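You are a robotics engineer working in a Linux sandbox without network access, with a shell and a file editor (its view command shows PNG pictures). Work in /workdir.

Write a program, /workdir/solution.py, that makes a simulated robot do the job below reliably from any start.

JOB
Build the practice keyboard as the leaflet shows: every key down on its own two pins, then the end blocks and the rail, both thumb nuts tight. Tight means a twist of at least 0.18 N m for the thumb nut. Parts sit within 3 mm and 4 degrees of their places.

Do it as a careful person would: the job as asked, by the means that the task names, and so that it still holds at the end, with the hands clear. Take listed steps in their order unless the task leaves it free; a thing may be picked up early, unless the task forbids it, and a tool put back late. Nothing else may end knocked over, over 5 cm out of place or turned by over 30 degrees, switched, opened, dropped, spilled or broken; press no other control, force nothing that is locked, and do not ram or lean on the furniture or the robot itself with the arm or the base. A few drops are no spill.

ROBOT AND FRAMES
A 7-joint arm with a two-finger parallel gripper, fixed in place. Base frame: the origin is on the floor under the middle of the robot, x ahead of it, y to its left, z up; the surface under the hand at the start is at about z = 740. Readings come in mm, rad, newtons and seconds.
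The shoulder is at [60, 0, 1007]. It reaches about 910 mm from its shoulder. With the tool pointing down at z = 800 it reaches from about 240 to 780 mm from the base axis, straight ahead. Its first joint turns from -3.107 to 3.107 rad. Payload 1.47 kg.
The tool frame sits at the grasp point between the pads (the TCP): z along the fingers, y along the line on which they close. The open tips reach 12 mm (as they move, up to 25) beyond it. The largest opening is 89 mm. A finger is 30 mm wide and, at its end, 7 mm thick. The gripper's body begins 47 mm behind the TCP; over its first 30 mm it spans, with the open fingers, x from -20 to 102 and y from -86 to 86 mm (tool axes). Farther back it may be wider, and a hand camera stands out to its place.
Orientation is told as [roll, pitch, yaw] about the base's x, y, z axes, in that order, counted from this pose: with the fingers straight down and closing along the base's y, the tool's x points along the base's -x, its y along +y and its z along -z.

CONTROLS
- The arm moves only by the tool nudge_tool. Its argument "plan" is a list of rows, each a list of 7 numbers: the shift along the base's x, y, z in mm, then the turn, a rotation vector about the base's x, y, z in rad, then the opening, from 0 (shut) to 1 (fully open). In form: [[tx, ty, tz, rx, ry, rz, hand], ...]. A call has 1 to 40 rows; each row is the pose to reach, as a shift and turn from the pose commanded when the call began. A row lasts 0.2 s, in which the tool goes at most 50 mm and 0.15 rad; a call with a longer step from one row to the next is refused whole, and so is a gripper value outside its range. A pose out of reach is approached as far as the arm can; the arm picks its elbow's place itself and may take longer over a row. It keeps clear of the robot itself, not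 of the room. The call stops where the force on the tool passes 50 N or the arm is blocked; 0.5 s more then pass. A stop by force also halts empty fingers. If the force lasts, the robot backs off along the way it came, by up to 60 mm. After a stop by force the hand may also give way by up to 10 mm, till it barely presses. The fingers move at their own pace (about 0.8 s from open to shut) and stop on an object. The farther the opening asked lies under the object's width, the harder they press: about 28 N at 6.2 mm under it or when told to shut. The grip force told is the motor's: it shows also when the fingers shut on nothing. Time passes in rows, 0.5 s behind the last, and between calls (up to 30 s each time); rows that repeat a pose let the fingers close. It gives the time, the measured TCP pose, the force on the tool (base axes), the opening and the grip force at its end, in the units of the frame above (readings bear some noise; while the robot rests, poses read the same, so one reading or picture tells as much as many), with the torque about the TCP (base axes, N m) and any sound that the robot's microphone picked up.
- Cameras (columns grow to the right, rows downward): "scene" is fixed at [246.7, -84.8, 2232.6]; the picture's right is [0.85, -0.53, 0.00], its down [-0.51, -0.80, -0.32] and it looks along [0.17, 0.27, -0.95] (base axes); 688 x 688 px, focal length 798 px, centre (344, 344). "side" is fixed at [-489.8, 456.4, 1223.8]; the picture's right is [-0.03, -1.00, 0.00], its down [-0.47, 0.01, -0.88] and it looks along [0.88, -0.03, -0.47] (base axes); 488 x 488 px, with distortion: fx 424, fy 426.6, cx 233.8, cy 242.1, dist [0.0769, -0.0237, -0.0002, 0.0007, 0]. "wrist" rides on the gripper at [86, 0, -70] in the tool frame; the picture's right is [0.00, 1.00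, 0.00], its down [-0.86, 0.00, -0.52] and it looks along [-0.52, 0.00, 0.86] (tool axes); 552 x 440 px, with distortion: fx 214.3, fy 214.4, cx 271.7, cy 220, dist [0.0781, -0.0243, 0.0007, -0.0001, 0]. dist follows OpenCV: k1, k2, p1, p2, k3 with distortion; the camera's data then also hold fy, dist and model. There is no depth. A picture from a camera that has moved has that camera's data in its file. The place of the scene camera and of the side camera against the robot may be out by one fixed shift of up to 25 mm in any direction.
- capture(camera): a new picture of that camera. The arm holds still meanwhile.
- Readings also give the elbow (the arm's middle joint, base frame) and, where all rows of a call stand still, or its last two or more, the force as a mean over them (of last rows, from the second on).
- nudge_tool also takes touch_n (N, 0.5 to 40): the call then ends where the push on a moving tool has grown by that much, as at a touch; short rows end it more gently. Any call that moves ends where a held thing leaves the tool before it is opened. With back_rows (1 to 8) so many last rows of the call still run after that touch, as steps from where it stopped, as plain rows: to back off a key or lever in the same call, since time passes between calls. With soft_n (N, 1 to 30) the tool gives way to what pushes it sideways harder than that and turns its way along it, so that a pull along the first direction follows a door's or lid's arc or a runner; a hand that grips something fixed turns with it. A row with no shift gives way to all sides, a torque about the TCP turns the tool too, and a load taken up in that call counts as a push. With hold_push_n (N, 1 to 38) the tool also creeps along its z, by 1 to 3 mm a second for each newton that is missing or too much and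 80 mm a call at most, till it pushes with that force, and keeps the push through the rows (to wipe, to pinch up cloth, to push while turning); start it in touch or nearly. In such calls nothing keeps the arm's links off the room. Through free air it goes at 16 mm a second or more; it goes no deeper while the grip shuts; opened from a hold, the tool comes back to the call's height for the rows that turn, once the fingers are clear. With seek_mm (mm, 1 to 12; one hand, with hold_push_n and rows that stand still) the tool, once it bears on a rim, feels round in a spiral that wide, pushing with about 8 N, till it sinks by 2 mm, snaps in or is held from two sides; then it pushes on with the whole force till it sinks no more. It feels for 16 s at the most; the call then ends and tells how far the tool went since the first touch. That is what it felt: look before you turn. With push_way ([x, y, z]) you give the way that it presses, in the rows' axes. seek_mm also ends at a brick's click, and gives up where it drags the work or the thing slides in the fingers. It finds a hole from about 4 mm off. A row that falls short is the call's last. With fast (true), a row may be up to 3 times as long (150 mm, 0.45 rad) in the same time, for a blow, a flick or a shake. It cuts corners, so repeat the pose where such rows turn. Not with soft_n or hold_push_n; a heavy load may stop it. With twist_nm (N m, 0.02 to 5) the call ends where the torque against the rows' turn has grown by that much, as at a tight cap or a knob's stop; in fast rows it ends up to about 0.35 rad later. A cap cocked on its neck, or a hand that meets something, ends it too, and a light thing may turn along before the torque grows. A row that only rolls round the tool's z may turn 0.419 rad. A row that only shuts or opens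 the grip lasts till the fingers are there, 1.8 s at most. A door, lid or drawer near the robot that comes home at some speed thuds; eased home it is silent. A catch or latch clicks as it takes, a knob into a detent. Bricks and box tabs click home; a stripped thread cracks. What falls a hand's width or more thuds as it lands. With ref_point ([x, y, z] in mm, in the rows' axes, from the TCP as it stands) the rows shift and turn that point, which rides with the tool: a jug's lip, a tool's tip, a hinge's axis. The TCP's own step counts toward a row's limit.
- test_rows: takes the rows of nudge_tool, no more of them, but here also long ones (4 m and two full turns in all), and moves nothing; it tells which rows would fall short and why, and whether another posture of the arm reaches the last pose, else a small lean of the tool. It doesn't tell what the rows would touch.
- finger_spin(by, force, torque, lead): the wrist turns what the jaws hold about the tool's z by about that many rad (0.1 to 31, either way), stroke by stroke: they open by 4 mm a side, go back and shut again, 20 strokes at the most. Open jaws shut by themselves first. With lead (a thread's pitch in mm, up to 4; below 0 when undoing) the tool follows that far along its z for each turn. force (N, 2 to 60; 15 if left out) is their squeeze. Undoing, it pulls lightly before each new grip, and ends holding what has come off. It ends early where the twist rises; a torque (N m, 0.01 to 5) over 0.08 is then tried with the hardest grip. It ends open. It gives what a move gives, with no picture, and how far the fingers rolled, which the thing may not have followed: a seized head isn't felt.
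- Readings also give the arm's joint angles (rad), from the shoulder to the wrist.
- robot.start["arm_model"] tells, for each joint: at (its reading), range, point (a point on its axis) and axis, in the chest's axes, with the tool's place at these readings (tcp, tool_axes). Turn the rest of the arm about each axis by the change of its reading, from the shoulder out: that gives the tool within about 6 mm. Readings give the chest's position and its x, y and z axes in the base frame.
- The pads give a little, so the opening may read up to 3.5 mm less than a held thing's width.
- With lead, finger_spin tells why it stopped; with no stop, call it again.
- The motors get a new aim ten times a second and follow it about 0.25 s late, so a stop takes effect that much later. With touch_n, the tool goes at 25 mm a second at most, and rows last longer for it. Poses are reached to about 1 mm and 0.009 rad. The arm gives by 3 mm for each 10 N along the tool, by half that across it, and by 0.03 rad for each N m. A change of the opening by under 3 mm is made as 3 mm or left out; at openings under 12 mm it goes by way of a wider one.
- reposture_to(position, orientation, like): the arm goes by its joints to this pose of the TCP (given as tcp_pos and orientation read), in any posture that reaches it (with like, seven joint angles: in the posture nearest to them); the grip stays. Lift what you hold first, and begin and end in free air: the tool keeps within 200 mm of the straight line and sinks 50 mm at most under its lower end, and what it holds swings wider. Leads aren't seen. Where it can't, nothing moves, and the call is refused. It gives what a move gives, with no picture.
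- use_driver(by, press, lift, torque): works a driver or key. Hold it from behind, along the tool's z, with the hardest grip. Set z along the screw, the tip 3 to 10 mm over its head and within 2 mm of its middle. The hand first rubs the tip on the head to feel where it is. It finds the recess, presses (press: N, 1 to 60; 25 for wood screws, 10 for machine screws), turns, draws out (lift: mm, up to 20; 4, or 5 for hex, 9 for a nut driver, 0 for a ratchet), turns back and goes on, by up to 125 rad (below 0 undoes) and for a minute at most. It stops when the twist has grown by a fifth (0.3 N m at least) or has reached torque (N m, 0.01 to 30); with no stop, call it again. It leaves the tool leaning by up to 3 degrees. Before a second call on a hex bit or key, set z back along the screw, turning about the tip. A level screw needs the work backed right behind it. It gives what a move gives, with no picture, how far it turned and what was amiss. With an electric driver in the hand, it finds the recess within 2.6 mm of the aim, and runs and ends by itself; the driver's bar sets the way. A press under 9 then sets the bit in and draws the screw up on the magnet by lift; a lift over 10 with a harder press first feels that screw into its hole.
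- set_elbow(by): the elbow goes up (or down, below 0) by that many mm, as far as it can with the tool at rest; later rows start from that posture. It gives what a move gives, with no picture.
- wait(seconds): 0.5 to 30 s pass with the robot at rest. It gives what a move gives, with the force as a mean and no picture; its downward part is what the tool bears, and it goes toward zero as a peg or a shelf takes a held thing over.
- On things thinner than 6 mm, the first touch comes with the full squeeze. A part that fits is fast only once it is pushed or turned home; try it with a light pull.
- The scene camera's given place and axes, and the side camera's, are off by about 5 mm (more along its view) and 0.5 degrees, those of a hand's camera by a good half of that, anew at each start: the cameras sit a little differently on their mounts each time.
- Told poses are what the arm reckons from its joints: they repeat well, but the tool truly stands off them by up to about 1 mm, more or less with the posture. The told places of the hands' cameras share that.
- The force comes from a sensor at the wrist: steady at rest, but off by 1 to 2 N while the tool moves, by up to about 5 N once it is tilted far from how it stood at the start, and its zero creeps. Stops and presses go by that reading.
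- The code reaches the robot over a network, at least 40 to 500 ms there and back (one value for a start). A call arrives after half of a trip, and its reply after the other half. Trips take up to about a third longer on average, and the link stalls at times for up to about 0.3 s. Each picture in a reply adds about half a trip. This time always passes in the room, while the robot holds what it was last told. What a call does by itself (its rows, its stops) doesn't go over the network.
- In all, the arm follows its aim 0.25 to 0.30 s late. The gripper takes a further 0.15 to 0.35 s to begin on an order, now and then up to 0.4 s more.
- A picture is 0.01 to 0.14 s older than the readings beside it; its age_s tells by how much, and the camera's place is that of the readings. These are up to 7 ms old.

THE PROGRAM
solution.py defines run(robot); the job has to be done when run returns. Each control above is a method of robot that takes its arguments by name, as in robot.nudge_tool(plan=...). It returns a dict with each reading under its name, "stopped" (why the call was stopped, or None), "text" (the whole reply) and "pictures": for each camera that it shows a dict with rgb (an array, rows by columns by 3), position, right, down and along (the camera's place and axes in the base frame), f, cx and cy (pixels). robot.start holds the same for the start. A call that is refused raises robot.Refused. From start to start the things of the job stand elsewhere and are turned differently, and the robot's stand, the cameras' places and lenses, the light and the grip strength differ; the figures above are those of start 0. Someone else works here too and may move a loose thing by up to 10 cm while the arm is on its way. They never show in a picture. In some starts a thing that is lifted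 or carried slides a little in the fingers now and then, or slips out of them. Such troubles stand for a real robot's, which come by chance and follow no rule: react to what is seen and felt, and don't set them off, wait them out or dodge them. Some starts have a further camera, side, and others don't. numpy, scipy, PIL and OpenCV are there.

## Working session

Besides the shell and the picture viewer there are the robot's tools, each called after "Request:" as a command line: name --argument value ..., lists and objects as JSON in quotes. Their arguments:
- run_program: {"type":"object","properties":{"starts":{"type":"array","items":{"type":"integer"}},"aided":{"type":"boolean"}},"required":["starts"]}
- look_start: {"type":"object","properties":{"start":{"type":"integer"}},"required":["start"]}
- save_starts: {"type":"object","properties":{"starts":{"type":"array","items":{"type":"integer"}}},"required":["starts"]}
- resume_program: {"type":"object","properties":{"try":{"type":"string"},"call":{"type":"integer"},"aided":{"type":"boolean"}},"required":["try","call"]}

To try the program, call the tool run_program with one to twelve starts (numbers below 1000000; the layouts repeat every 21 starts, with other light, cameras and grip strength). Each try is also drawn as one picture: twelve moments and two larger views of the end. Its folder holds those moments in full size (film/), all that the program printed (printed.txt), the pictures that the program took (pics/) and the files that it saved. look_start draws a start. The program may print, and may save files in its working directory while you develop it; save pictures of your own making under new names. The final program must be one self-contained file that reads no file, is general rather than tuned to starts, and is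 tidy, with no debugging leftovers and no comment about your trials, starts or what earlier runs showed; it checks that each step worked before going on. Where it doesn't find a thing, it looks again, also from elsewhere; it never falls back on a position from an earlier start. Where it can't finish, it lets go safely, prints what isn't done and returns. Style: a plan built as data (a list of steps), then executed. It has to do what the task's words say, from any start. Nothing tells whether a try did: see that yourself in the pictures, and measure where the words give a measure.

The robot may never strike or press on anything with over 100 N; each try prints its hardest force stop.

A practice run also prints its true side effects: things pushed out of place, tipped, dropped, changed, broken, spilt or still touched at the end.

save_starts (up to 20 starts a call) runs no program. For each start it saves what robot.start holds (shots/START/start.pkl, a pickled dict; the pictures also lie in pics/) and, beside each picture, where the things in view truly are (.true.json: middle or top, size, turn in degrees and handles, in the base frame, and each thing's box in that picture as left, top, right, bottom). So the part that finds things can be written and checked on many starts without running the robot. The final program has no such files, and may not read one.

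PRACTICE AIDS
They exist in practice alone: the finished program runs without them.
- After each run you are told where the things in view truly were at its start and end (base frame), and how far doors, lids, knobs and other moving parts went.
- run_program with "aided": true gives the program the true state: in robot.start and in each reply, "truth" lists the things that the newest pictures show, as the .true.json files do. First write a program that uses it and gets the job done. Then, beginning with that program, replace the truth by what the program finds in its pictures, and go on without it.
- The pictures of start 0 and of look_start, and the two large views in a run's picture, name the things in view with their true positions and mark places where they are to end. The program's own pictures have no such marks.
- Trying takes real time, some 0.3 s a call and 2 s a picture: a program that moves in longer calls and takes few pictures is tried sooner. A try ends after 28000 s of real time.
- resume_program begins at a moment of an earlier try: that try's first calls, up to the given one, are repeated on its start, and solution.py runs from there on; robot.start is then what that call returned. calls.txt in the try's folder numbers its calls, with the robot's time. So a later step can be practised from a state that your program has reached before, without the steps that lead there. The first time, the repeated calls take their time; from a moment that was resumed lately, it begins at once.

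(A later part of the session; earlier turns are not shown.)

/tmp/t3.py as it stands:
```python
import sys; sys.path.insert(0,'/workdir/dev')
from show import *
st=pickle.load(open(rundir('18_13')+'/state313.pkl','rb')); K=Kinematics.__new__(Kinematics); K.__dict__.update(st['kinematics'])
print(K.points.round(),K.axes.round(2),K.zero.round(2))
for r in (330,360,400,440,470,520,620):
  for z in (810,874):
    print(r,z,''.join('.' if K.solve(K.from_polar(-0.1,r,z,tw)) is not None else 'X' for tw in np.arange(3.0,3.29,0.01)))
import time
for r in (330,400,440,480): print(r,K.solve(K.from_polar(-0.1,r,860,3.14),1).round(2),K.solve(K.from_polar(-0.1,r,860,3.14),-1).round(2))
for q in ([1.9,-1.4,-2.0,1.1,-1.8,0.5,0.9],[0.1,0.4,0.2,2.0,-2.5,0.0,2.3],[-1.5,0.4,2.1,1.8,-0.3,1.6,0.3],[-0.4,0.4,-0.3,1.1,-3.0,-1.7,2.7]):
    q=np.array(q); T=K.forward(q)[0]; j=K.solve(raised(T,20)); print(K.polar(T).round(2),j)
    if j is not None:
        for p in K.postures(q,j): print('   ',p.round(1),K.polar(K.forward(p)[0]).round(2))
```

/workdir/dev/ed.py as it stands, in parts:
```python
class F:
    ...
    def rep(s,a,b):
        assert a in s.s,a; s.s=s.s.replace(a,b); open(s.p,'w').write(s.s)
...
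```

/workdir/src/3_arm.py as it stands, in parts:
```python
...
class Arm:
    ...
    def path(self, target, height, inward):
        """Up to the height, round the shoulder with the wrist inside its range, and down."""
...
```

```bash
cd /workdir && cat src/2_vision.py
```

```text
# ---------------------------------------------------------------------------- pictures

# Means and spreads of log(red / green), log(blue / green), log(green), less those of the table.
COLOURS = {
    "green": [((0.0, 0.0, -0.05), (0.06, 0.06, 0.35)), ((0.02, -0.04, -0.9), (0.08, 0.1, 0.5)),
              ((-0.17, -0.11, -0.3), (0.1, 0.08, 0.4))],
    "ivory": [((0.22, 0.13, 0.58), (0.05, 0.06, 0.25))],
    "wood": [((0.37, -0.16, 0.25), (0.07, 0.09, 0.25)), ((0.28, -0.02, 0.6), (0.06, 0.06, 0.15))],
    "flank": [((0.36, -0.36, -0.7), (0.09, 0.14, 0.35))],
    "red": [((1.08, 0.22, -0.85), (0.17, 0.1, 0.3)), ((0.72, 0.22, -0.25), (0.12, 0.07, 0.2))],
    "black": [((0.21, 0.14, -1.1), (0.06, 0.1, 0.55))],
    "mahogany": [((0.58, 0.06, -0.9), (0.15, 0.1, 0.4)), ((0.38, 0.15, -0.15), (0.07, 0.06, 0.25))],
    "brass": [((0.52, -1.0, -0.1), (0.14, 0.32, 0.35)), ((0.25, -0.4, 0.7), (0.12, 0.25, 0.15))],
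}

GRID, CELLS = 4, 600                # the table is mapped in so many cells of so many mm each way


def log_colours(rgb):
    logs = np.log(cv2.GaussianBlur(rgb.astype(np.float32), (0, 0), 0.6) + 6)
    return np.dstack([logs[..., 0] - logs[..., 1], logs[..., 2] - logs[..., 1], logs[..., 1]])


def table_colour(rgb):
    """The green of the table in this picture, against which all other colours are told."""
    colours = log_colours(rgb).reshape(-1, 3)
    lit = colours[colours[:, 2] > 3.7]
    limit = min(np.percentile(lit[:, 0], 8) + 0.07, -0.02)
    return np.median(lit[lit[:, 0] < limit], axis=0)


def told_pose(picture):
    axes = np.column_stack([picture["right"], picture["down"], picture["along"]])
    return pose(picture["position"], turn_of(axes))


def sample(image, uv):
    """The image at the pixel places uv; 0 outside of it."""
    flat_uv = uv.reshape(-1, 2).astype(np.float32)
    count = len(flat_uv)
    flat_uv = np.vstack([flat_uv, np.zeros((1024 - count % 1024, 2), np.float32)]).reshape(-1, 1024, 2)
    values = cv2.remap(image, flat_uv, None, cv2.INTER_LINEAR)
    return values.reshape(-1, *image.shape[2:])[:count].reshape(uv.shape[:-1] + image.shape[2:])


def hidden(points, eye, boxes):
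    """Which of the points are hidden from the eye by the boxes (all in one frame)."""
    rays = eye - points
    rays = np.where(np.abs(rays) < 1e-9, 1e-9, rays)
    covered = np.zeros(len(points), bool)
    for box in boxes:
        low, high = np.reshape(box, (3, 2)).T
        a, b = (low + 0.05 - points) / rays, (high - 0.05 - points) / rays
        enter, leave = np.minimum(a, b).max(1), np.maximum(a, b).min(1)
        covered |= (leave > np.maximum(enter, 0)) & (enter < 1)
    return covered


class View:
    """A picture with the pose of its camera and the solids that are known to be in its way."""

    def __init__(self, picture, camera, green, tool=None):
        self.image = picture["rgb"].astype(np.float32)
        self.camera, self.tool = camera, tool
        self.focal = np.array([picture["f"], picture.get("fy", picture["f"])])
        self.centre = np.array([picture["cx"], picture["cy"]]) - 0.45
        self.lens = np.array(picture.get("dist", np.zeros(5)), float)
        self.solids = []                                    # (pose, boxes)
        self.colours = log_colours(picture["rgb"]) - green.astype(np.float32)
        likely = {name: sum(np.exp(-0.5 * (((self.colours - np.float32(mean)) / np.float32(spread)) ** 2).sum(2))
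                            for mean, spread in modes) for name, modes in COLOURS.items()}
        total = sum(likely.values()) + 1e-4
        self.chance = {name: value / total for name, value in likely.items()}
        self.chance["dot"] = 1 - self.chance["ivory"]
        brightness = self.colours[..., 2]
        around = cv2.dilate(brightness, np.ones((9, 9), np.uint8))
        self.chance["hole"] = np.clip((around - brightness) / 0.5, 0, 1) * (brightness < -0.4)

    def pixels(self, seen):
        """The pixel places of points that are given in the camera's frame."""
        depth = np.maximum(seen[..., 2], 1e-3)
        x, y = seen[..., 0] / depth, seen[..., 1] / depth
        r2 = np.minimum(x * x + y * y, 3.2)
        k1, k2, p1, p2, k3 = self.lens
        gain = 1 + r2 * (k1 + r2 * (k2 + r2 * k3))
        bent = np.stack([x * gain + 2 * p1 * x * y + p2 * (r2 + 2 * x * x),
                         y * gain + p1 * (r2 + 2 * y * y) + 2 * p2 * x * y], -1)
        return np.clip(bent * self.focal + self.centre, -1e4, 1e4)

    def project(self, points):
        return self.pixels(apply(inv(self.camera), points))

    def shows(self, points):
        uv = self.project(points)
        free = (uv > 3).all(1) & (uv < np.array(self.image.shape[1::-1]) - 4).all(1)
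        for T, boxes in self.solids:
            back = inv(T)
            free &= ~hidden(apply(back, points), apply(back, self.camera[:3, 3]), boxes)
        return free

    def chance_at(self, colour, points):
        if colour.startswith("not "):
            return 1 - self.chance_at(colour[4:], points)
        return sample(self.chance[colour], self.project(points))


def match(view, probes, places, level):
    """How well the probes fit at each of the places (x, y, yaw): from 0 to 1."""
    cos, sin = np.cos(places[:, 2:3]), np.sin(places[:, 2:3])
    score = np.ones(len(places))
    for colour, points in probes:
        x, y, z = points.T
        world = np.stack([places[:, :1] + cos * x - sin * y, places[:, 1:2] + sin * x + cos * y,
                          np.broadcast_to(level + z, (len(places), len(z)))], -1)
        score *= 0.02 + view.chance_at(colour, world.astype(np.float32)).mean(1)
    return score ** (1 / len(probes))


def polish(view, probes, place, level, steps=((3, 0.04), (2, 0.025), (1.5, 0.015), (1, 0.01), (0.7, 0.005))):
    """Climbs to the best match near a place, by steps of (shift, turn)."""
    for shift, turn in steps:
        places = place + lattice(*[np.arange(-2, 3)] * 3) * (shift, shift, turn)
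        scores = match(view, probes, places, level)
        weights = np.exp((scores - scores.max()) / 0.004)
        place = weights @ places / weights.sum()
    return scores.max(), place


def search(view, shape, level, spots):
    """The poses at which the shape lies on the table, with its anchor among the spots; best first."""
    colour, anchor_y = shape.anchor
    spots = spots[view.chance_at(colour, np.c_[spots, np.full(len(spots), level + shape.height)]) > 0.45]
    spots = spots[::len(spots) // 2500 + 1]
    yaws = np.zeros(1) if shape is THUMB_NUT else np.arange(0, 2 * np.pi if anchor_y else np.pi, np.radians(5))
    if shape is THUMB_NUT:
        spots = (spots[:, None] + lattice((-4, 4), (-4, 4))).reshape(-1, 2)
    if not len(spots):
        return []
    places = np.vstack([np.c_[spots + anchor_y * np.array([np.sin(yaw), -np.cos(yaw)]), np.full(len(spots), yaw)]
                        for yaw in yaws])
    rough = [(name, points[::len(points) // 6 + 1]) for name, points in shape.probes]
    scores = np.concatenate([match(view, rough, chunk, level) for chunk in np.array_split(places, len(yaws))])
    anchors = np.tile(spots, (len(yaws), 1))
    found = []
    for _ in range(30):
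        best = scores.argmax()
        if scores[best] < 0.6 * shape.least_match:
            break
        scores[norm(anchors - anchors[best], axis=1) < max(16, shape.width)] = 0
        score, (x, y, yaw) = polish(view, shape.probes, places[best], level)
        if score > shape.least_match:
            found.append((score, flat(x, y, level, yaw)))
    kept = []
    for score, T in sorted(found, key=lambda hit: -hit[0]):
        offsets = [np.abs(apply(inv(other), T[:3, 3])) for _, other in kept]
        if all(x > 15 or y > shape.half_length + 8 for x, y, _ in offsets):
            kept.append((score, T))
    return kept


def search_bed(view, keyboard, level, spots):
    """The best match and pose of the keyboard, as far as it is built, among the spots."""
    faces = [(colour, np.array(corners)) for colour, corners, *_ in keyboard.faces]
    groups = {}
    for x, y in lattice(np.arange(-122, 123, 6.1), np.arange(-95, 96, 9.5)):
        depths = [cv2.pointPolygonTest(corners[:, :2].astype(np.float32), (x, y), True) for _, corners in faces]
        over = [(corners[0, 2], -depth, colour) for depth, (colour, corners) in zip(depths, faces) if depth > -2]
        z, outside, colour = max(over)
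        if outside < -3:
            groups.setdefault((colour, y > 0), []).append((x, y, z))
    rim = np.vstack([lattice((-140, 140), np.linspace(-90, 90, 5), [BOARD_TOP]),
                     lattice(np.linspace(-110, 110, 5), (-113, 113), [BOARD_TOP])])
    chance = np.random.default_rng(0)
    probes = [(colour, chance.permutation(points)[:40]) for (colour, _), points in groups.items() if len(points) > 12]
    probes += [("green", chance.permutation(rim))] * 2
    rough = [(colour, points[:7]) for colour, points in probes[:-1]]
    places = np.vstack([np.c_[spots, np.full(len(spots), yaw)] for yaw in np.arange(0, 2 * np.pi, 0.09)])
    scores = np.concatenate([match(view, rough, chunk, level) for chunk in np.array_split(places, 70)])
    steps = ((5, 0.05), (3, 0.025), (2, 0.015), (1, 0.01))
    score, (x, y, yaw) = max((polish(view, probes, places[i], level, steps) for i in np.argsort(-scores)[:5]),
                             key=lambda hit: hit[0])
    return score, flat(x, y, level, yaw)


def name_white_key(view, T):
    """Which white key lies at T, by the hue of its dot and by its outline, and its pose."""
    grid = lattice(np.arange(-17, 17.1, 2), (-90, -87, -58, -52, -30, -5, 20), [20])
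    guesses = []
    for key in WHITE_KEYS.values():
        _, (x, y, yaw) = polish(view, key.probes, np.r_[T[:2, 3], yaw_of(T)], T[2, 3], ((2, 0.02), (1, 0.01)))
        place = flat(x, y, T[2, 3], yaw)
        head, hue = key.dot
        dot = np.array(disc(head, -73.3, 20, 6) + disc(head, -73.3, 20, 4))
        red, blue, _ = sample(view.colours, view.project(apply(place, dot))).mean(0) - COLOURS["ivory"][0][0]
        inside = hidden(grid - (0, 0, 1), np.array([0, 0, 1e5]), key.boxes)
        misfit = np.abs(view.chance_at("ivory", apply(place, grid)) - inside).mean()
        guesses.append((abs(wrap(np.arctan2(blue, red) - np.radians(hue))) + 4 * misfit, key, place))
    return min(guesses, key=lambda guess: guess[0])[1:]


def find_parts(view, shapes, level, spots):
    """The parts of these shapes that lie on the table among the spots, as (shape, pose)."""
    parts = []
    if any(shape.dot for shape in shapes):
        parts += [name_white_key(view, T) for _, T in search(view, WHITE_KEY, level, spots)]
    for shape in shapes:
        if not shape.dot:
            parts += [(shape, T) for _, T in search(view, shape, level, spots)]
    return parts


def table_spots(view, level):
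    """A grid of the places within the arm's reach that the view shows on the table."""
    green = cv2.morphologyEx((view.chance["green"] > 0.8).astype(np.uint8), cv2.MORPH_OPEN, np.ones((7, 7)))
    count, labels, stats, _ = cv2.connectedComponentsWithStats(green)
    spots = lattice(np.arange(-400, 1100, GRID), np.arange(-1000, 1000, GRID))
    if count < 2:
        return spots[:0]
    areas = stats[1:, cv2.CC_STAT_AREA]
    patches = np.isin(labels, 1 + np.flatnonzero(areas > 0.15 * areas.max()))
    hull = cv2.convexHull(np.argwhere(patches)[:, ::-1].astype(np.int32))
    table = cv2.fillConvexPoly(np.zeros(green.shape, np.float32), hull, 1)
    spots = spots[norm(spots, axis=1) < 1080]
    return spots[sample(table, view.project(np.c_[spots, np.full(len(spots), level)])) > 0.5]


def find_leaflet(view, level, spots):
    """The leaflet's pose and how well it matches."""
    def on_sheet(across, up):
        return np.array([(x, s * LEAFLET_RUN, s * LEAFLET_RISE) for x in across for s in up])

    across = np.linspace(-200, 200, 7)
    probes = [("ivory", on_sheet(across, (0.04, 0.3, 0.6, 0.96))),
              ("ivory", on_sheet((-202, 202), np.linspace(0.05, 0.95, 6))),
              ("green", lattice(across, [-10], [0])),
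              ("not ivory", np.vstack([on_sheet((-224, 224), (0.1, 0.4, 0.7)), on_sheet(across, [1.06])]))]
    places = np.array([(x, y, np.arctan2(y, x) - np.pi / 2 + turn)
                       for x, y in spots for turn in np.arange(-1.3, 1.31, 0.1)])
    scores = match(view, probes, places, level)
    steps = [(10, 0.05), (6, 0.03), (4, 0.02), (2, 0.01)]
    score, (x, y, yaw) = max((polish(view, probes, places[i], level, steps) for i in np.argsort(-scores)[:6]),
                             key=lambda hit: hit[0])
    return score, flat(x, y, level, yaw)


def in_sight(view, shape, T):
    """Which of the shape's rim points the view shows with the shape at T."""
    return view.shows(apply(T, shape.rim)) & ~hidden(shape.rim, apply(inv(T), view.camera[:3, 3]), shape.boxes)


def trace(view, shape, T, reach):
    """Finds the shape's edges within reach pixels of where the pose T puts them.

    Gives the rim points found, their pixel places and normals, and how many were looked for.
    """
    visible = in_sight(view, shape, T)
    points, colours = shape.rim[visible], shape.rim_colour[visible]
    if not len(points):
        return points, np.zeros((0, 2)), np.zeros((0, 2)), 0
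    uv = view.project(apply(T, points))
    along = view.project(apply(T, points + shape.rim_along[visible])) - uv
    along /= norm(along, axis=1, keepdims=True) + 1e-9
    outward = along[:, ::-1] * (-1, 1)
    offsets = np.arange(-reach - 2.5, reach + 2.51, 0.25)
    line = uv[:, None] + offsets[:, None] * outward[:, None]
    profile = sum(sample(view.image, line + k * along[:, None]) for k in (-0.8, 0, 0.8)) / 3
    slope = norm(profile[:, 4:] - profile[:, :-4], axis=2)
    offsets, line = offsets[2:-2], line[:, 2:-2]
    fitting = np.zeros_like(slope)
    for colour in set(colours):
        rows = colours == colour
        inner = sample(view.chance[colour], line[rows] - 1.8 * outward[rows, None])
        outer = sample(view.chance[colour], line[rows] + 1.8 * outward[rows, None])
        fitting[rows] = (0.1 + inner) * (1.4 - outer)
    peak = (slope >= np.roll(slope, 1, 1)) & (slope >= np.roll(slope, -1, 1)) & (np.abs(offsets) <= reach)
    merit = peak * np.sqrt(slope) * fitting * np.exp(-0.5 * (offsets / reach) ** 2)
    rows, best = np.arange(len(points)), merit.argmax(1)
    top = slope[rows, best]
    weight = np.maximum(slope - 0.5 * top[:, None], 0) * (np.abs(offsets - offsets[best, None]) <= 1.5)
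    shift = weight @ offsets / (weight.sum(1) + 1e-9)
    good = (top > 4) & (merit[rows, best] > 0)
    return points[good], (uv + shift[:, None] * outward)[good], outward[good], len(points)


def adjust(views, shape, arrange, spread, reaches):
    """Fits numbers x, expected within spread of 0, to the shape's edges in the views.

    arrange(x) puts the views' cameras in place and gives the shape's pose. The answer is that
    pose, x, and the share of the visible edges that were found where the fit puts them.
    """
    spread = np.array(spread, float)
    scaled = np.zeros(len(spread))

    def misses(scaled):
        T = arrange(scaled * spread)
        return np.concatenate([((view.project(apply(T, points)) - uv) * outward).sum(1)
                               for view, (points, uv, outward, _) in zip(views, edges)])

    def costs(scaled):
        miss = misses(scaled) / max(0.35, reach / 5)
        return np.r_[0.6 * np.sign(miss) * np.sqrt(np.log1p(miss ** 2)), scaled]

    for reach in reaches:
        edges = [trace(view, shape, arrange(scaled * spread), reach) for view in views]
        scaled = least_squares(costs, scaled, max_nfev=10).x
    looked_for = sum(count for *_, count in edges)
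    share = (np.abs(misses(scaled)) < 0.8).sum() / max(looked_for, 25)
    return arrange(scaled * spread), scaled * spread, share


def refine(view, shape, T, spread, reaches=(6, 4, 2.5, 1.5, 1.5)):
    """The shape's pose near T from its edges, and the share of them that fit."""
    T, _, share = adjust([view], shape, lambda x: T @ nudged(x), spread, reaches)
    return T, share



# ---------------------------------------------------------------------------- parts in any pose

# The colours that a surface may show, lit or in the shade, and how much each counts.
LOOKS = {
    "green": {"green": 1}, "wood": {"wood": 1, "flank": 1, "black": 0.2}, "ivory": {"ivory": 1, "black": 0.3},
    "red": {"red": 1, "mahogany": 0.6}, "black": {"black": 1}, "brass": {"brass": 1, "flank": 0.5},
    "mahogany": {"mahogany": 1, "red": 0.8, "black": 0.4}, "hole": {"hole": 1}, "dot": {"dot": 1, "ivory": 0.5},
}


class Clues:
    """Tells for each pixel of a view how much better a colour explains it than the known things do."""

    def __init__(self, view, points, colours):
        """points: the known surfaces; where their colours are not among LOOKS, anything may show."""
        self.view = view
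        height, width = view.image.shape[:2]
        seen = apply(inv(view.camera), points)
        u, v = (view.pixels(seen) / 3).astype(int).T
        order = np.argsort(-seen[:, 2])
        order = order[((seen[:, 2] > 30) & (u >= 0) & (v >= 0) & (u <= width // 3) & (v <= height // 3))[order]]
        drawn = np.full((height // 3 + 1, width // 3 + 1), "", object)
        drawn[v[order], u[order]] = colours[order]
        depth = np.full(drawn.shape, 1e4, np.float32)
        depth[v[order], u[order]] = seen[order, 2]
        self.depth = np.kron(cv2.medianBlur(depth, 3), np.ones((3, 3), np.float32))[:height, :width]

        def about(cells):
            return np.kron(cv2.dilate(cells.astype(np.uint8), np.ones((3, 3))), np.ones((3, 3)))[:height, :width]

        fit = {name: sum(weight * view.chance[colour] for colour, weight in looks.items())
               for name, looks in LOOKS.items()}
        known = np.max([about(drawn == name) * fit[name] for name in LOOKS] + [about(drawn == "any"), 1 - about(drawn != "")], 0)
        clear = np.zeros((height, width), np.uint8)
        clear[2:-2, 2:-2] = 1
        for T, boxes in view.solids:
            for box in grown(boxes, 1):
                corners = apply(inv(view.camera) @ T, box_points(box, 12))
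                if (corners[:, 2] > 10).sum() > 2:
                    cv2.fillConvexPoly(clear, cv2.convexHull(view.pixels(corners[corners[:, 2] > 10]).astype(np.int32)), 0)
        self.gain = np.float32([clear * np.log((0.1 + fit[name]) / (0.1 + known)) for name in LOOKS])

    def for_any_of(self, shape, points):
        """How much the pixels at these points speak for some colour of the shape."""
        kinds = [i for i, name in enumerate(LOOKS) if name in set(shape.skin[2]) - {"hole", "dot"}]
        return sample(cv2.GaussianBlur(self.gain[kinds].max(0), (0, 0), 2), self.view.project(points))


def support(clues, shape, poses, count):
    """How much the views speak for the shape at each of the poses, by so many points of its skin."""
    points, normals, colours = (values[:count] for values in shape.skin)
    points, normals = np.float32(points), np.float32(normals)
    kinds = np.array([list(LOOKS).index(colour) for colour in colours])
    total = np.zeros(len(poses))
    for clue in clues:
        placed = np.float32(inv(clue.view.camera) @ poses)
        turned = placed[:, :3, :3].transpose(0, 2, 1)
        seen = points @ turned + placed[:, None, :3, 3]
        facing = np.maximum(-np.einsum("ijk,ijk->ij", normals @ turned, seen), 0) / norm(seen, axis=2)
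        u, v = np.clip(clue.view.pixels(seen) + 0.5, 0, np.array(clue.gain.shape[:0:-1]) - 1).astype(int).transpose(2, 0, 1)
        total += (facing * (seen[..., 2] < clue.depth[v, u] + 6) * clue.gain[kinds, v, u]).mean(1)
    return 4 * total / len(clues)


def climb(clues, shape, T, spread, rounds, count):
    """The best supported pose near T, and its support."""
    chance, middle = np.random.default_rng(0), pose((0, 0, shape.height / 2))
    swing = 60 / shape.half_length
    spread = spread * np.array([1, 1.5, 1, swing * 1.6, 6, swing * 1.6])
    for _ in range(rounds):
        steps = chance.normal(size=(40, 6)) * spread
        steps = np.vstack([steps, -steps])
        scores = support(clues, shape, T @ middle @ np.array([nudged(step) for step in steps]) @ inv(middle), count)
        best = steps[np.argsort(-scores)[:12]]
        T = T @ middle @ nudged(best.mean(0)) @ inv(middle)
        spread = 0.5 * spread + 0.45 * np.sqrt((best ** 2).mean(0))
    return support(clues, shape, T[None], count)[0], T


def likely_axes(clues, shape, near, level):
    """Poses whose y axes run where the views show something as long as the shape."""
    step, reach = 4, 50
    length = int(0.9 * shape.half_length / step) * (shape is not THUMB_NUT)
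    heights = np.arange(7, 92, 6)
    across = np.arange(-reach - length, reach + length + 1) * step
    grid = np.stack(np.meshgrid(near[0] + across, near[1] + across, level + heights, indexing="ij"), -1)
    volume = np.moveaxis(sum(clue.for_any_of(shape, grid) for clue in clues), 2, 0).copy()
    shares = np.linspace(-1, 1, 11)
    rods = list(product(np.arange(0, np.pi, 0.07) if length else [0], *[range(0, len(heights), 2)] * 2))
    best, which = np.full((2 * reach + 1,) * 2, -np.inf), np.zeros((2 * reach + 1,) * 2, int)
    for index, (yaw, front, rear) in enumerate(rods):
        if length or front == rear:
            offsets = np.c_[np.interp(shares, (-1, 1), (front, rear)), length * (1 + np.outer(shares, (-np.sin(yaw), np.cos(yaw))))]
            score = sum(volume[k, i:i + 2 * reach + 1, j:j + 2 * reach + 1] for k, i, j in np.round(offsets).astype(int))
            which[score > best] = index
            best = np.maximum(best, score)
    for _ in range(5):
        i, j = np.unravel_index(best.argmax(), best.shape)
        best[max(i - 5, 0):i + 6, max(j - 5, 0):j + 6] = -np.inf
        yaw, front, rear = rods[which[i, j]]
        middle = grid[i + length, j + length, (front + rear) // 2]
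        yield flat(*middle, yaw) @ pose(turn=(np.arctan2(heights[rear] - heights[front], 2 * length * step), 0, 0))


def find_anyhow(clues, shape, near, level):
    """The support and pose of a part of this shape that lies in any way about the pose near."""
    turns = np.arange(0, 2 * np.pi, np.pi / 2 if shape is THUMB_NUT else np.pi)
    guesses = [near] + [axis @ flat(0, 0, 0, turn) @ pose(turn=(0, k * np.pi / 2, 0)) @ pose((0, 0, -shape.height / 2))
                        for axis in likely_axes(clues, shape, near[:2, 3], level) for turn in turns for k in range(4)]
    for keep, spread, rounds, count in ((14, 4, 7, 250), (4, 2, 7, 900), (1, 1, 7, 4000)):
        found = sorted((climb(clues, shape, T, spread, rounds, count) for T in guesses), key=lambda hit: -hit[0])
        guesses = [T for _, T in found[:keep]]
    return found[0]


def tell_way_up(views, shape, T, level):
    """The pose of a part of one colour that lies on the table about T, by the edges of its upper face."""
    x, y, _ = apply(T, (0, 0, shape.height / 2))
    fits = []
    for (k, faces), turn in product({0: shape.faces, **shape.other_faces}.items(), (0, np.pi)):
        place = flat(x, y, level, np.arctan2(-T[0, 1], T[1, 1]) + turn)
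        fits.append(adjust(views, Shape(shape.name, shape.stuff, shape.boxes, faces),
                           lambda v: place @ nudged(v) @ shape.lying[k], (4, 4, 0.3, 0.1, 0.1, 3), (6, 4, 2.5, 1.5, 1.5)))
    return max(fits, key=lambda fit: fit[2])[0]
```

```bash
cd /workdir && cat dev/debug.py dev/build.py dev/rep.py dev/resume.py dev/show.py dev/ed.py dev/x_topple.py dev/nospin.py; nproc; free -g
```

```text
# ---- development patches (not part of the final program)
import pickle as _pk, os as _os, sys as _sys, time as _time
_N=[0]; _LOG=open('log.txt','w'); _print=print
def _log(*a): _print(*a,file=_LOG,flush=True)
def print(*a): _print(*a); _log(*a)
_adjust=adjust
def adjust(views,shape,arrange,spread,reaches):
    T,x,share=_adjust(views,shape,arrange,spread,reaches)
    f=_sys._getframe(1)
    while f.f_code.co_name in('refine','<listcomp>','<genexpr>','<lambda>'): f=f.f_back
    who=f.f_code.co_name
    v=views[0]
    _log('      fit',getattr(v,'n',-1),who,shape.name,np.round(x,2).tolist(),round(share,2))
    v.__dict__.setdefault('fits',[]).append((who,shape.name,T,share))
    _dump(v)
    return T,x,share
def _dump(v):
    if hasattr(v,'n'):
        B=_B[0]; held=getattr(B,'held',None)
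        _pk.dump(dict(pic=v.pic,camera=v.camera,tool=v.tool,green=v.green,solids=v.solids,fits=getattr(v,'fits',[]),bed=getattr(B,'bed',None),level=getattr(B,'level',None),held=held and (held.shape.name,held.sitting),opening=B.arm.opening),open(f'v{v.n:03d}.pkl','wb'))
_init=View.__init__
def _vinit(self,picture,camera,green,tool=None):
    _init(self,picture,camera,green,tool); _N[0]+=1; self.n=_N[0]; self.green=green
    self.pic={k:v for k,v in picture.items() if k!='rgb'}; self.pic['jpg']=cv2.imencode('.jpg',picture['rgb'],[cv2.IMWRITE_JPEG_QUALITY,97,cv2.IMWRITE_JPEG_SAMPLING_FACTOR,0x111111])[1]; _dump(self)
    f=_sys._getframe(2); _log('    view',self.n,f.f_code.co_name,'t',_B[0].arm.reply['clock'],'call',_C[0])
View.__init__=_vinit
_C=[0]
class _Count:
    def __init__(s,r): s.r=r; s.start=r.start; s.Refused=r.Refused
    def __getattr__(s,n):
        def f(**k): _C[0]+=1; return getattr(s.r,n)(**k)
        return f
_B=[None]; _binit=Builder.__init__
def _b(self,robot): _B[0]=self; _binit(self,_Count(robot))
Builder.__init__=_b
_note=Arm.note
def _n(self,r):
    _note(self,r)
    std=('clock','tcp_pos','orientation','ft_','gripper_w','finger_f','joint','elbow','chest','mean force','stopped','stops so far')
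    extra=[l for l in r['text'].split('\n') if not l.startswith(std)]
    if r['stopped'] or extra: _log('      !',r['clock'],'call',_C[0],[n for n in [_sys._getframe(k).f_code.co_name for k in (2,3,4)] if n[0]!='_'][:2],(r['stopped'] or '').replace('the force on the tool changed by as much as was asked','touch').split('; the commanded')[0],extra,np.round(r['tcp_pos'],1),r['ft_force'],r['gripper_width'])
Arm.note=_n
_ti=Trouble.__init__
def _t(self,*a): _ti(self,*a); _log('      TROUBLE',a,_B[0].arm.reply['clock'] if _B[0] else '','call',_C[0])
Trouble.__init__=_t
_settle=Arm.settle
def _s(self,target,spots,within):
    c=_C[0]; _settle(self,target,spots,within); _log('      settle',_C[0]-c,np.round((apply(self.tool,spots)-apply(target,spots))[:,:2],2).tolist())
Arm.settle=_s
_SH={s.name:s for s in [*WHITE_KEYS.values(),BLACK_KEY,END_BLOCK,RAIL,THUMB_NUT]}
_co=Builder.carry_out
_LAST=[None]
def _c(self,step):
    if _LAST[0] is step: return _co(self,step)
    _LAST[0]=step
    _log('== step',step.name,'call',_C[0],'t',self.arm.reply['clock'],'real',round(_time.time()-_T0))
    st={k:getattr(self,k) for k in('green','scene_camera','mount','level','bed','leaflet','table','free','kinematics')}
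    st['kinematics']=st['kinematics'].__dict__; st['loose']=[(s.name,T) for s,T in self.loose]; st['done']=[d.name for d in self.done]; st['hand']=self.arm.hand
    _pk.dump(st,open(f'state{_C[0]}.pkl','wb'))
    return _co(self,step)
Builder.carry_out=_c; _T0=_time.time()
_tr=Builder.travel
def _t2(self,target):
    c=_C[0]; _tr(self,target); q=self.kinematics.solve(self.arm.aim,self.arm.joints[6])
    _log('      travel',_C[0]-c,np.round(self.kinematics.polar(target),2).tolist(),'dq',None if q is None else np.round(self.arm.joints-q,1).tolist())
Builder.travel=_t2
_rp=Arm.reposture
def _r2(self,j):
    q=self.joints; r=_rp(self,j); _log('      reposture'+('' if r else ' NOTE REFUSED'),np.round(q,1).tolist(),np.round(j,1).tolist(),np.round(self.joints,1).tolist()); return r
Arm.reposture=_r2
_ft=Arm.feel_to
def _f2(self,*a,**k):
    r=_ft(self,*a,**k); B=_B[0]
    if _sys._getframe(1).f_code.co_name=='lower': _log('      reached',round(B.held_height(),1),'k',_sys._getframe(1).f_locals['k'],'of',round(_sys._getframe(1).f_locals['enough']-2.5,1))
    return r
Arm.feel_to=_f2
_mh=Builder.measure_held
def _m2(self,view):
    g=self.held.sitting; r=_mh(self,view); d=inv(g)@self.held.sitting
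    if norm(d[:3,3])>1.5 or norm(turn_of(d))>0.02: _log('      SLID',np.round(d[:3,3],1).tolist(),np.round(turn_of(d),3).tolist(),'opening',self.arm.opening,'view',view.n)
    if not r: _log('      NOTE not measured',view.n)
    return r
Builder.measure_held=_m2
def print(*a): _log(*a)

_fa=find_anyhow
def find_anyhow(clues,shape,near,level):
    t=_time.time(); sc,T=_fa(clues,shape,near,level); B=_B[0]
    _pk.dump(dict(views=[c.view.n for c in clues],shape=shape.name,near=near,level=level,bed=B.bed,table=B.table,leaflet=B.leaflet,loose=[(s.name,P) for s,P in B.loose],done=[(d.shape.name,d.seat) for d in B.done],T=T,score=sc),open(f'f{clues[0].view.n:03d}.pkl','wb'))
    _log('      NOTE found',clues[0].view.n,shape.name,round(sc,2),np.round(T[:3,3]-(0,0,level)).tolist(),'up',np.round(T[2,:3],2).tolist(),'yaw',round(float(np.degrees(np.arctan2(T[1,1],T[0,1])))),'s',round(_time.time()-t))
    return sc,T
Builder_take=Builder.take
def _tk(self,g):
    k=[i for i,r in enumerate([*g.shape.lying,g.shape.standing]) if r is g.rest]
    if self.astray: _log('      NOTE take for rest',k,np.round(self.kinematics.polar(g.tool),2).tolist(),round(g.width,1))
    Builder_take(self,g)
Builder.take=_tk

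_tc=Builder.touch
def _tc2(self,s,*a):
    p=_tc(self,s,*a)
    if not a: _log('      NOTE touch error',round(p,1),'level',round(self.level,1))
    return p
Builder.touch=_tc2
_ph=Builder.press_home
def _ph2(self,step):
    p=_ph(self,step); _log('   seat',step.name,*_SEAT,round(p,1)); return p
Builder.press_home=_ph2
_SEAT=[0,0]; _rf=refine
def refine(view,shape,T,spread,*a):
    R,share=_rf(view,shape,T,spread,*a)
    if spread is IN_SEAT: h=[(0,y,0) for y in shape.holes]; _SEAT[:]=round(norm((apply(R,h)-apply(T,h))[:,:2],axis=1).max(),2),round(share,2)
    return R,share
import sys,glob,pickle,base64,zlib
s=''.join(open(f).read() for f in sorted(glob.glob('/workdir/src/*.py')))
for a in sys.argv[1:]:
    if ':' in a:   # resume:RUN:CALL
        _,r,c=a.split(':'); r,_,st=r.partition('_'); d=glob.glob(f'/workdir/runs/{int(r):03d}_start{st or "*"}')[0]
        s+=f"\n_STATE={base64.b64encode(zlib.compress(open(f'{d}/state{c}.pkl','rb').read()))!r}\n_C[0]={c}\n"+open('/workdir/dev/resume.py').read()
    else: s+=open(f'/workdir/dev/{a}.py').read()
open('/workdir/solution.py','w').write(s)
compile(s,'s','exec')
import sys,glob,re
for r in sys.argv[1:]:
  r,_,s=r.partition('_')
  for d in sorted(glob.glob(f'/workdir/runs/{int(r):03d}_start{s or "*"}')):
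    L=open(d+'/log.txt').read().split('\n'); print('##',d.split('/')[-1]); cur=last=''; seats=[]; out=[]
    for i,l in enumerate(L):
        if l.startswith('== step'): cur=re.sub(r'== step (.*) call (\d+).*',r'\1@\2',l); last=l; n=0
        elif l.startswith('   seat'): seats.append('/'.join(l.split()[-3:]))
        elif 'reached' in l:
            w=l.split()
            if float(w[1])>float(w[5])+2.5 or w[3]!='0': out.append((cur,f'reached {w[1]} k{w[3]}'))
        elif 'fingers rolled' in l: out.append((cur,re.sub(r".*rolled: ([-\d.]*).*",r"\1",l)[:4]+'T'*('torque asked' in l)))
        elif re.search('TROUBLE|SLID|NOT IN|reposture|Not done|NOTE',l): out.append((cur,re.sub(r'reposture \[.*','rp',re.sub(r"TROUBLE .*left the tool.*call","DROP",l.strip())).replace('TROUBLE ','')[:110]))
        elif l.startswith('      !') and not re.search("press_home|'touch'|'lower'|tighten|_f2|stops so far|fingers rolled|put_down.*touch|left the tool",l): out.append((cur,re.sub(r"\[\] |stopped in |\[[-\d., ]*\] [\d.]*$|'","",l.strip())[:130]))
        elif 'view' in l and re.search('lay_down|find_bed|sightings',l): out.append((cur,' '.join(l.split()[1:3])))
    prev=None; out=[o for i,o in enumerate(out) if not(i and 'sightings' in o[1] and 'sightings' in out[i-1][1] and i+1<len(out) and 'sightings' in out[i+1][1])]
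    for c,t in out:
        print(('\n  '+c+':' if c!=prev else ' |'),t,end=''); prev=c
    a=[[float(x) for x in t.split('/')] for t in seats] or [[0,0,0]]; print('\n  seats',len(seats),'max miss',max(x[0] for x in a),'min share',min(x[1] for x in a),'proud',min(x[2] for x in a),max(x[2] for x in a),end=''); print('  last',last[8:],'|',L[-2][:60])
import base64 as _b64, zlib as _zl
_st=_pk.loads(_zl.decompress(_b64.b64decode(_STATE)))
Kinematics.__init__=lambda self,start: self.__dict__.update(_st['kinematics'])
_plan=make_plan
make_plan=lambda: [s for s in _plan() if s.name not in _st['done']]
def _b2(self,robot):
    _B[0]=self; tc,tp=table_colour,told_pose; g=globals(); g['table_colour']=g['told_pose']=lambda x:None
    r=_Count(robot); r.start=dict(r.start,pictures=dict(scene=dict(rgb=0),wrist=dict(rgb=0))); _binit(self,r); g['table_colour'],g['told_pose']=tc,tp
    for k,v in _st.items():
        if k not in('kinematics','hand'): setattr(self,k,v)
    self.loose=[(_SH[n],T) for n,T in _st['loose']]; self.done=[s for s in _plan() if s.name in _st['done']]; self.arm.hand=_st['hand']
Builder.__init__=_b2; Builder.survey=lambda self: None
import sys,pickle,glob; sys.path.insert(0,'/workdir/dev')
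exec(''.join(open(f).read() for f in sorted(glob.glob('/workdir/src/*.py'))))
from mont import mont
SH={s.name:s for s in [*WHITE_KEYS.values(),BLACK_KEY,END_BLOCK,RAIL,THUMB_NUT,KEY_BED]}
def rundir(r): r,_,s=str(r).partition('_'); return glob.glob(f'/workdir/runs/{int(r):03d}_start{s or "*"}')[0]
def loadview(r,n):
    d=pickle.load(open(f'{rundir(r)}/v{int(n):03d}.pkl','rb')); d['pic']['rgb']=cv2.imdecode(d['pic']['jpg'],1)
    v=View(d['pic'],d['camera'],d['green'],d['tool']); v.solids=d['solids'] or ([(d['tool'],hand_boxes(d['opening']))] if d['tool'] is not None else []); v.fits=d['fits']; v.bed=d['bed']; v.level=d['level']; return v
def draw(v,fits=None,s=1.5):
    im=cv2.resize(v.image.astype(np.uint8)[:,:,::-1],None,fx=s,fy=s,interpolation=cv2.INTER_CUBIC)
    for who,name,T,share in ({(f[0],f[1]):f for f in sorted(v.fits,key=lambda f:f[3])}.values() if fits is None else fits):
        sh=SH[name]; keep=v.solids; v.solids=keep[:1] if sh is not KEY_BED else keep
        P,uv,n,c=trace(v,sh,T,2.5); v.solids=keep; e=np.abs(((v.project(apply(T,P))-uv)*n).sum(1))
        for p,k in zip(v.project(apply(T,P)),e): cv2.circle(im,tuple(np.round(((p+.5)*s-.5)*8).astype(int)),6,(255,255,0) if k<.8 else (255,0,255),-1,cv2.LINE_AA,3)
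    return im
if __name__=='__main__':
    r=sys.argv[1]; ns=sys.argv[2:]; mont([draw(loadview(r,n),s=1.5 if len(ns)<5 else 1.1) for n in ns],'/workdir/pics/m.png',2 if len(ns)<5 else 3)
def rect(v,T,x0,x1,y0,y1,z,s=10,gain=1,gamma=1):
    xs,ys=np.meshgrid(np.arange(x0,x1,1/s)+.5/s,np.arange(y1,y0,-1/s)-.5/s)
    uv=v.project(apply(T,np.dstack([xs,ys,np.full(xs.shape,z)]).reshape(-1,3))).reshape(*xs.shape,2).astype(np.float32)
    im=cv2.remap(v.image,uv,None,cv2.INTER_CUBIC); return np.clip(255*(np.maximum(im,0)*gain/255)**gamma,0,255).astype(np.uint8)[:,:,::-1].copy()
def lastfit(v,name): return max((f for f in v.fits if f[1]==name),key=lambda f:f[3])[2]
class F:
    def __init__(s,n): import glob; s.p=glob.glob(f'/workdir/src/{n}_*.py')[0]; s.s=open(s.p).read()
    def rep(s,a,b):
        assert a in s.s,a; s.s=s.s.replace(a,b); open(s.p,'w').write(s.s)
    def sub(s,a,b,new):
        i=s.s.index(a); j=s.s.index(b,i) if b else len(s.s); s.s=s.s[:i]+new+s.s[j:]; open(s.p,'w').write(s.s)

_JOBS=[('C',2),('thumb nut',2),('black key',1),('end block',3),('E',1),('black key',2),('end block',2)]
def run(robot):
    B=Builder(robot); B.survey(); plan=_plan()
    for name,k in _JOBS:
        shape=_SH[name]; step=next(s for s in plan if s.shape is shape); _log('== step',name,k,'call',_C[0],'t',B.arm.reply['clock'])
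        try:
            B.astray=None; B.map_relief(False); T,view=B.locate(shape); sl=np.radians(10)*(shape is THUMB_NUT)
            tool,w=end_grip(shape,UPRIGHT)
            for again in range(2):
                ways=[W for W in shape.ways(T) if tilt_of(W)<.1 and abs(B.kinematics.polar(W@tool)[3])<2.7 and B.can_grip(W@tool,w+12)]
                if ways: break
                B.loose.insert(0,(shape,T)); B.pick(shape); B.held.rest=UPRIGHT; hg=B.handy_grips
                B.handy_grips=lambda s,T,r=UPRIGHT: iter([1] if abs(B.kinematics.polar(T@tool)[3])<2.5 and B.can_grip(T@tool,w+12) else [])
                T=B.put_down(); del B.handy_grips
            T=min(ways,key=lambda W:abs(abs(B.kinematics.polar(W@tool)[3])-1)); B.astray=shape,T
            B.take(Grip(shape,T,T@tool,w+12,w,inv(end_grip(shape,UPRIGHT,sl)[0]),shape.standing))
            t2,w2=end_grip(shape,shape.lying[k],sl)
            B.handy_grips=lambda s,T,r=UPRIGHT: iter([1] if abs(B.kinematics.polar(T@t2)[3])<2.6 and B.can_grip(T@t2,w2+24) else [])
            T=B.put_down(); del B.handy_grips; B.scene_view(); B.wrist_view()
            B.take(Grip(shape,T,T@t2,w2+24,w2,inv(end_grip(shape,shape.lying[k])[0]),shape.lying[k])); _log('      NOTE grip',B.arm.opening)
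            T=B.put_down(); _log('      NOTE put',np.round(T[:3,3]-(0,0,B.level)).tolist(),'up',np.round(T[2,:3],2).tolist(),'yaw',round(float(np.degrees(np.arctan2(T[1,1],T[0,1])))))
            B.astray=shape,levelled(T,B.level)@flat(30,20,0,0.7)
            B.retrieve(step)
        except Trouble as e:
            B.__dict__.pop('handy_grips',None); _log('NOTE failed',e)
            try: B.recover()
            except Trouble: pass

Builder.tighten=lambda self: True
2
               total        used        free      shared  buff/cache   available
Mem:               3           0           3           0           0           3
Swap:              0           0           0
```

```bash
cd /workdir && python3 - <<'E'
import sys; sys.path.insert(0,'dev')
from ed import F
f=F(3)
f.rep("for twist, swing in product(twists, (0, 1)[:1 + (abs(twist) > 2.8)]):","for twist, swing in product(twists, (0, 1, 1.6) if abs(twist) > 2.8 else (0,)):")
E
python3 /tmp/t3.py
```

```text
[[  60.    0. 1007.]
 [  60.    0. 1007.]
 [ 104.  194. 1222.]
 [ 144.  166. 1240.]
 [ 396.  -73. 1293.]
 [ 396.  -73. 1293.]
 [ 444. -133. 1196.]] [[ 0.    0.    1.  ]
 [ 0.98 -0.22  0.  ]
 [ 0.15  0.66  0.74]
 [ 0.62  0.52 -0.59]
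 [ 0.63 -0.78 -0.03]
 [ 0.78  0.63 -0.  ]
 [-0.    0.   -1.  ]] [-1.79 -0.75  1.06  2.03  0.63  1.54  2.25]
330 810 ..............................
330 874 ..............................
360 810 ..............................
360 874 ..............................
400 810 ..............................
400 874 ..............................
440 810 ..............................
440 874 ..............................
470 810 ..............................
470 874 ..............................
520 810 ..............................
520 874 ..............................
620 810 ..............................
620 874 ..............................
330 [-0.53 -0.33  0.44  2.68  0.2   0.77  2.98] [ 0.34 -0.34 -0.45  2.68 -0.21  0.77 -2.98]
400 [ 1.91  0.16 -2.01  2.45  0.2   0.77  2.98] [-2.1   0.16  2.    2.45 -0.21  0.77 -2.98]
440 [ 1.14  0.17 -1.25  2.3   0.23  0.8   2.97] [-1.34  0.18  1.26  2.3  -0.24  0.8  -2.97]
480 [ 0.62  0.23 -0.74  2.15  0.21  0.83  2.98] [-0.83  0.24  0.75  2.15 -0.22  0.83 -2.98]
[-6.3000e-01  8.2780e+02  8.4876e+02  9.0000e-02  1.2000e-01  8.7000e-01] [-0.64993278  0.99468864  0.05009822  1.25325408  0.20811374  0.01191859
 -0.12437509]
    [ 1.9 -1.3 -2.2  1.1 -1.1  0.3  0.6] [-6.3000e-01  8.2780e+02  8.6876e+02  1.3000e-01  3.4000e-01  7.9000e-01]
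    [-0.2  1.1 -0.7  1.2 -0.5  0.2  0.2] [-6.3000e-01  8.2780e+02  8.6876e+02 -5.6000e-01 -8.7000e-01  5.0000e-01]
    [-0.6  1.   0.1  1.3  0.2  0.  -0.1] [-6.3000e-01  8.2780e+02  8.6876e+02  9.0000e-02  1.2000e-01  8.7000e-01]
[ 3.9000e-01  5.7697e+02  8.4120e+02 -7.0000e-02 -7.0000e-02  7.5000e-01] [ 0.50944251  0.31744818 -0.14064582  2.39953457 -0.08252511 -0.32585952
  0.027524  ]
    [ 0.2  0.3  0.   2.1 -1.7 -0.1  1.5] [ 3.9000e-01  5.7697e+02  8.6120e+02 -1.0000e-02 -0.0000e+00  6.9000e-01]
    [ 0.3  0.3 -0.1  2.3 -0.9 -0.2  0.8] [3.9000e-01 5.7697e+02 8.6120e+02 0.0000e+00 5.0000e-02 6.9000e-01]
    [ 0.5  0.3 -0.1  2.4 -0.1 -0.3  0. ] [ 3.9000e-01  5.7697e+02  8.6120e+02 -7.0000e-02 -7.0000e-02  7.5000e-01]
[ 3.60000e-01  4.13970e+02  1.10426e+03  2.00000e-02  3.00000e-02
 -6.00000e-02] [ 3.44329460e-01 -1.50023118e-01 -4.43273708e-05  1.74164873e+00
  2.72966668e-02  1.60740494e+00  1.34355678e-03]
    [-0.9 -0.4  1.3  1.7 -0.2  1.6  0.2] [ 3.60000e-01  4.13970e+02  1.12426e+03  2.20000e-01 -6.20000e-01
  2.00000e-02]
    [-0.3 -0.2  0.7  1.7 -0.1  1.6  0.1] [ 3.60000e-01  4.13970e+02  1.12426e+03  9.00000e-02 -2.10000e-01
 -4.00000e-02]
    [ 0.3 -0.2 -0.   1.7  0.   1.6  0. ] [ 3.60000e-01  4.13970e+02  1.12426e+03  2.00000e-02  3.00000e-02
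 -6.00000e-02]
[-5.60000e-01  4.09060e+02  1.12033e+03 -3.40000e-01  4.00000e-02
 -3.00000e-02] [-5.81182969e-01 -1.69657915e-01 -7.97335318e-05  1.71787934e+00
  2.93213783e-02  1.63376101e+00 -3.56801302e-01]
    [-0.6 -0.3 -0.4  2.1 -2.2 -0.9  1.9] [-5.60000e-01  4.09060e+02  1.14033e+03 -2.90000e-01  2.10000e-01
  9.60000e-01]
    [-0.6 -0.8 -0.2  2.7 -1.5 -0.   1.2] [-5.60000e-01  4.09060e+02  1.14033e+03 -7.00000e-02 -1.60000e-01
  1.23000e+00]
    [-0.4 -0.7  0.1  2.5 -0.7  0.8  0.4] [-5.60000e-01  4.09060e+02  1.14033e+03 -1.60000e-01 -5.60000e-01
  6.70000e-01]
    [-0.6 -0.2 -0.   1.7  0.   1.6 -0.4] [-5.60000e-01  4.09060e+02  1.14033e+03 -3.40000e-01  4.00000e-02
 -3.00000e-02]
```

```bash
cd /workdir && for s in 5 0; do echo "## $s"; grep -n "fingers rolled" runs/018_start$s/log.txt | cut -c1-420; done; ls runs/018_start5 | grep -v '^v[0-9]\|^state\|^f[0-9]'; grep -n "finger_spin" runs/018_start5/calls.txt | cut -c1-300
```

```text
## 5
588:      ! 1097.0 call 540 ['fit', 'carry_out']  ['fingers rolled: 19.024', 'strokes: 7'] [570.5 217.8 830.2] [1.1, -1.1, 0.1] 37.3
589:      ! 1159.3 call 541 ['fit', 'carry_out']  ['fingers rolled: 15.708', 'strokes: 6'] [570.6 217.6 827.9] [1.3, -1.0, 0.0] 37.3
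590:      ! 1201.1 call 542 ['fit', 'carry_out'] the twist at the wrist rose to the torque asked for ['fingers rolled: 3.194', 'strokes: 5'] [571.  217.3 827.6] [1.1, -0.8, 0.2] 36.8
591:      ! 1258.0 call 543 ['fit', 'carry_out'] the twist at the wrist rose to the torque asked for ['fingers rolled: 5.76', 'strokes: 7'] [570.6 217.1 826.3] [0.9, -1.1, 0.3] 37.5
619:      ! 1371.9 call 574 ['fit', 'carry_out']  ['fingers rolled: 19.024', 'strokes: 7'] [543.5  -1.6 830.7] [0.7, -1.1, 0.3] 37.3
620:      ! 1434.8 call 575 ['fit', 'carry_out']  ['fingers rolled: 15.708', 'strokes: 6'] [543.4  -2.3 828.5] [0.6, -1.1, 0.5] 37.5
621:      ! 1468.3 call 576 ['fit', 'carry_out'] the twist at the wrist rose to the torque asked for ['fingers rolled: 3.194', 'strokes: 4'] [542.7  -2.1 827.5] [0.9, -1.3, 0.2] 37.5
622:      ! 1496.5 call 577 ['fit', 'carry_out'] the twist at the wrist rose to the torque asked for ['fingers rolled: 3.421', 'strokes: 4'] [542.9  -2.3 827.5] [1.3, -1.0, 0.4] 37.5
## 0
793:      ! 1439.4 call 666 ['fit', 'carry_out']  ['fingers rolled: 18.151', 'strokes: 7'] [376.4 255.7 832.2] [-0.8, -0.2, 0.6] 37.2
794:      ! 1502.4 call 667 ['fit', 'carry_out']  ['fingers rolled: 15.708', 'strokes: 6'] [376.  255.6 829. ] [-0.7, 0.0, 0.1] 37.2
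795:      ! 1548.0 call 668 ['fit', 'carry_out'] the twist at the wrist rose to the torque asked for ['fingers rolled: 6.318', 'strokes: 5'] [375.8 255.7 828.8] [-0.7, -0.2, 0.2] 36.4
796:      ! 1560.7 call 669 ['fit', 'carry_out'] the twist at the wrist rose to the torque asked for ['fingers rolled: 0.0', 'strokes: 2'] [375.9 255.9 828.7] [-0.6, -0.2, 0.2] 36.4
829:      ! 1676.0 call 700 ['fit', 'carry_out']  ['fingers rolled: 18.85', 'strokes: 7'] [525.5 417.8 829.3] [-0.7, -0.4, 0.0] 37.2
830:      ! 1738.4 call 701 ['fit', 'carry_out']  ['fingers rolled: 15.708', 'strokes: 6'] [525.5 417.9 823.9] [-0.6, 0.1, 0.0] 36.8
831:      ! 1773.0 call 702 ['fit', 'carry_out'] the twist at the wrist rose to the torque asked for ['fingers rolled: 3.176', 'strokes: 4'] [526.  417.9 823.7] [-0.5, 0.0, -0.1] 36.0
832:      ! 1785.5 call 703 ['fit', 'carry_out'] the twist at the wrist rose to the torque asked for ['fingers rolled: 0.017', 'strokes: 2'] [525.8 417.9 823.7] [-0.8, -0.3, -0.1] 36.0
calls.txt
film
film.png
log.txt
pics
printed.txt
solution.py
540:540 1097.0 s finger_spin
541:541 1159.3 s finger_spin
542:542 1201.1 s finger_spin
543:543 1258.0 s finger_spin
574:574 1371.9 s finger_spin
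575:575 1434.8 s finger_spin
576:576 1468.3 s finger_spin
577:577 1496.5 s finger_spin
```

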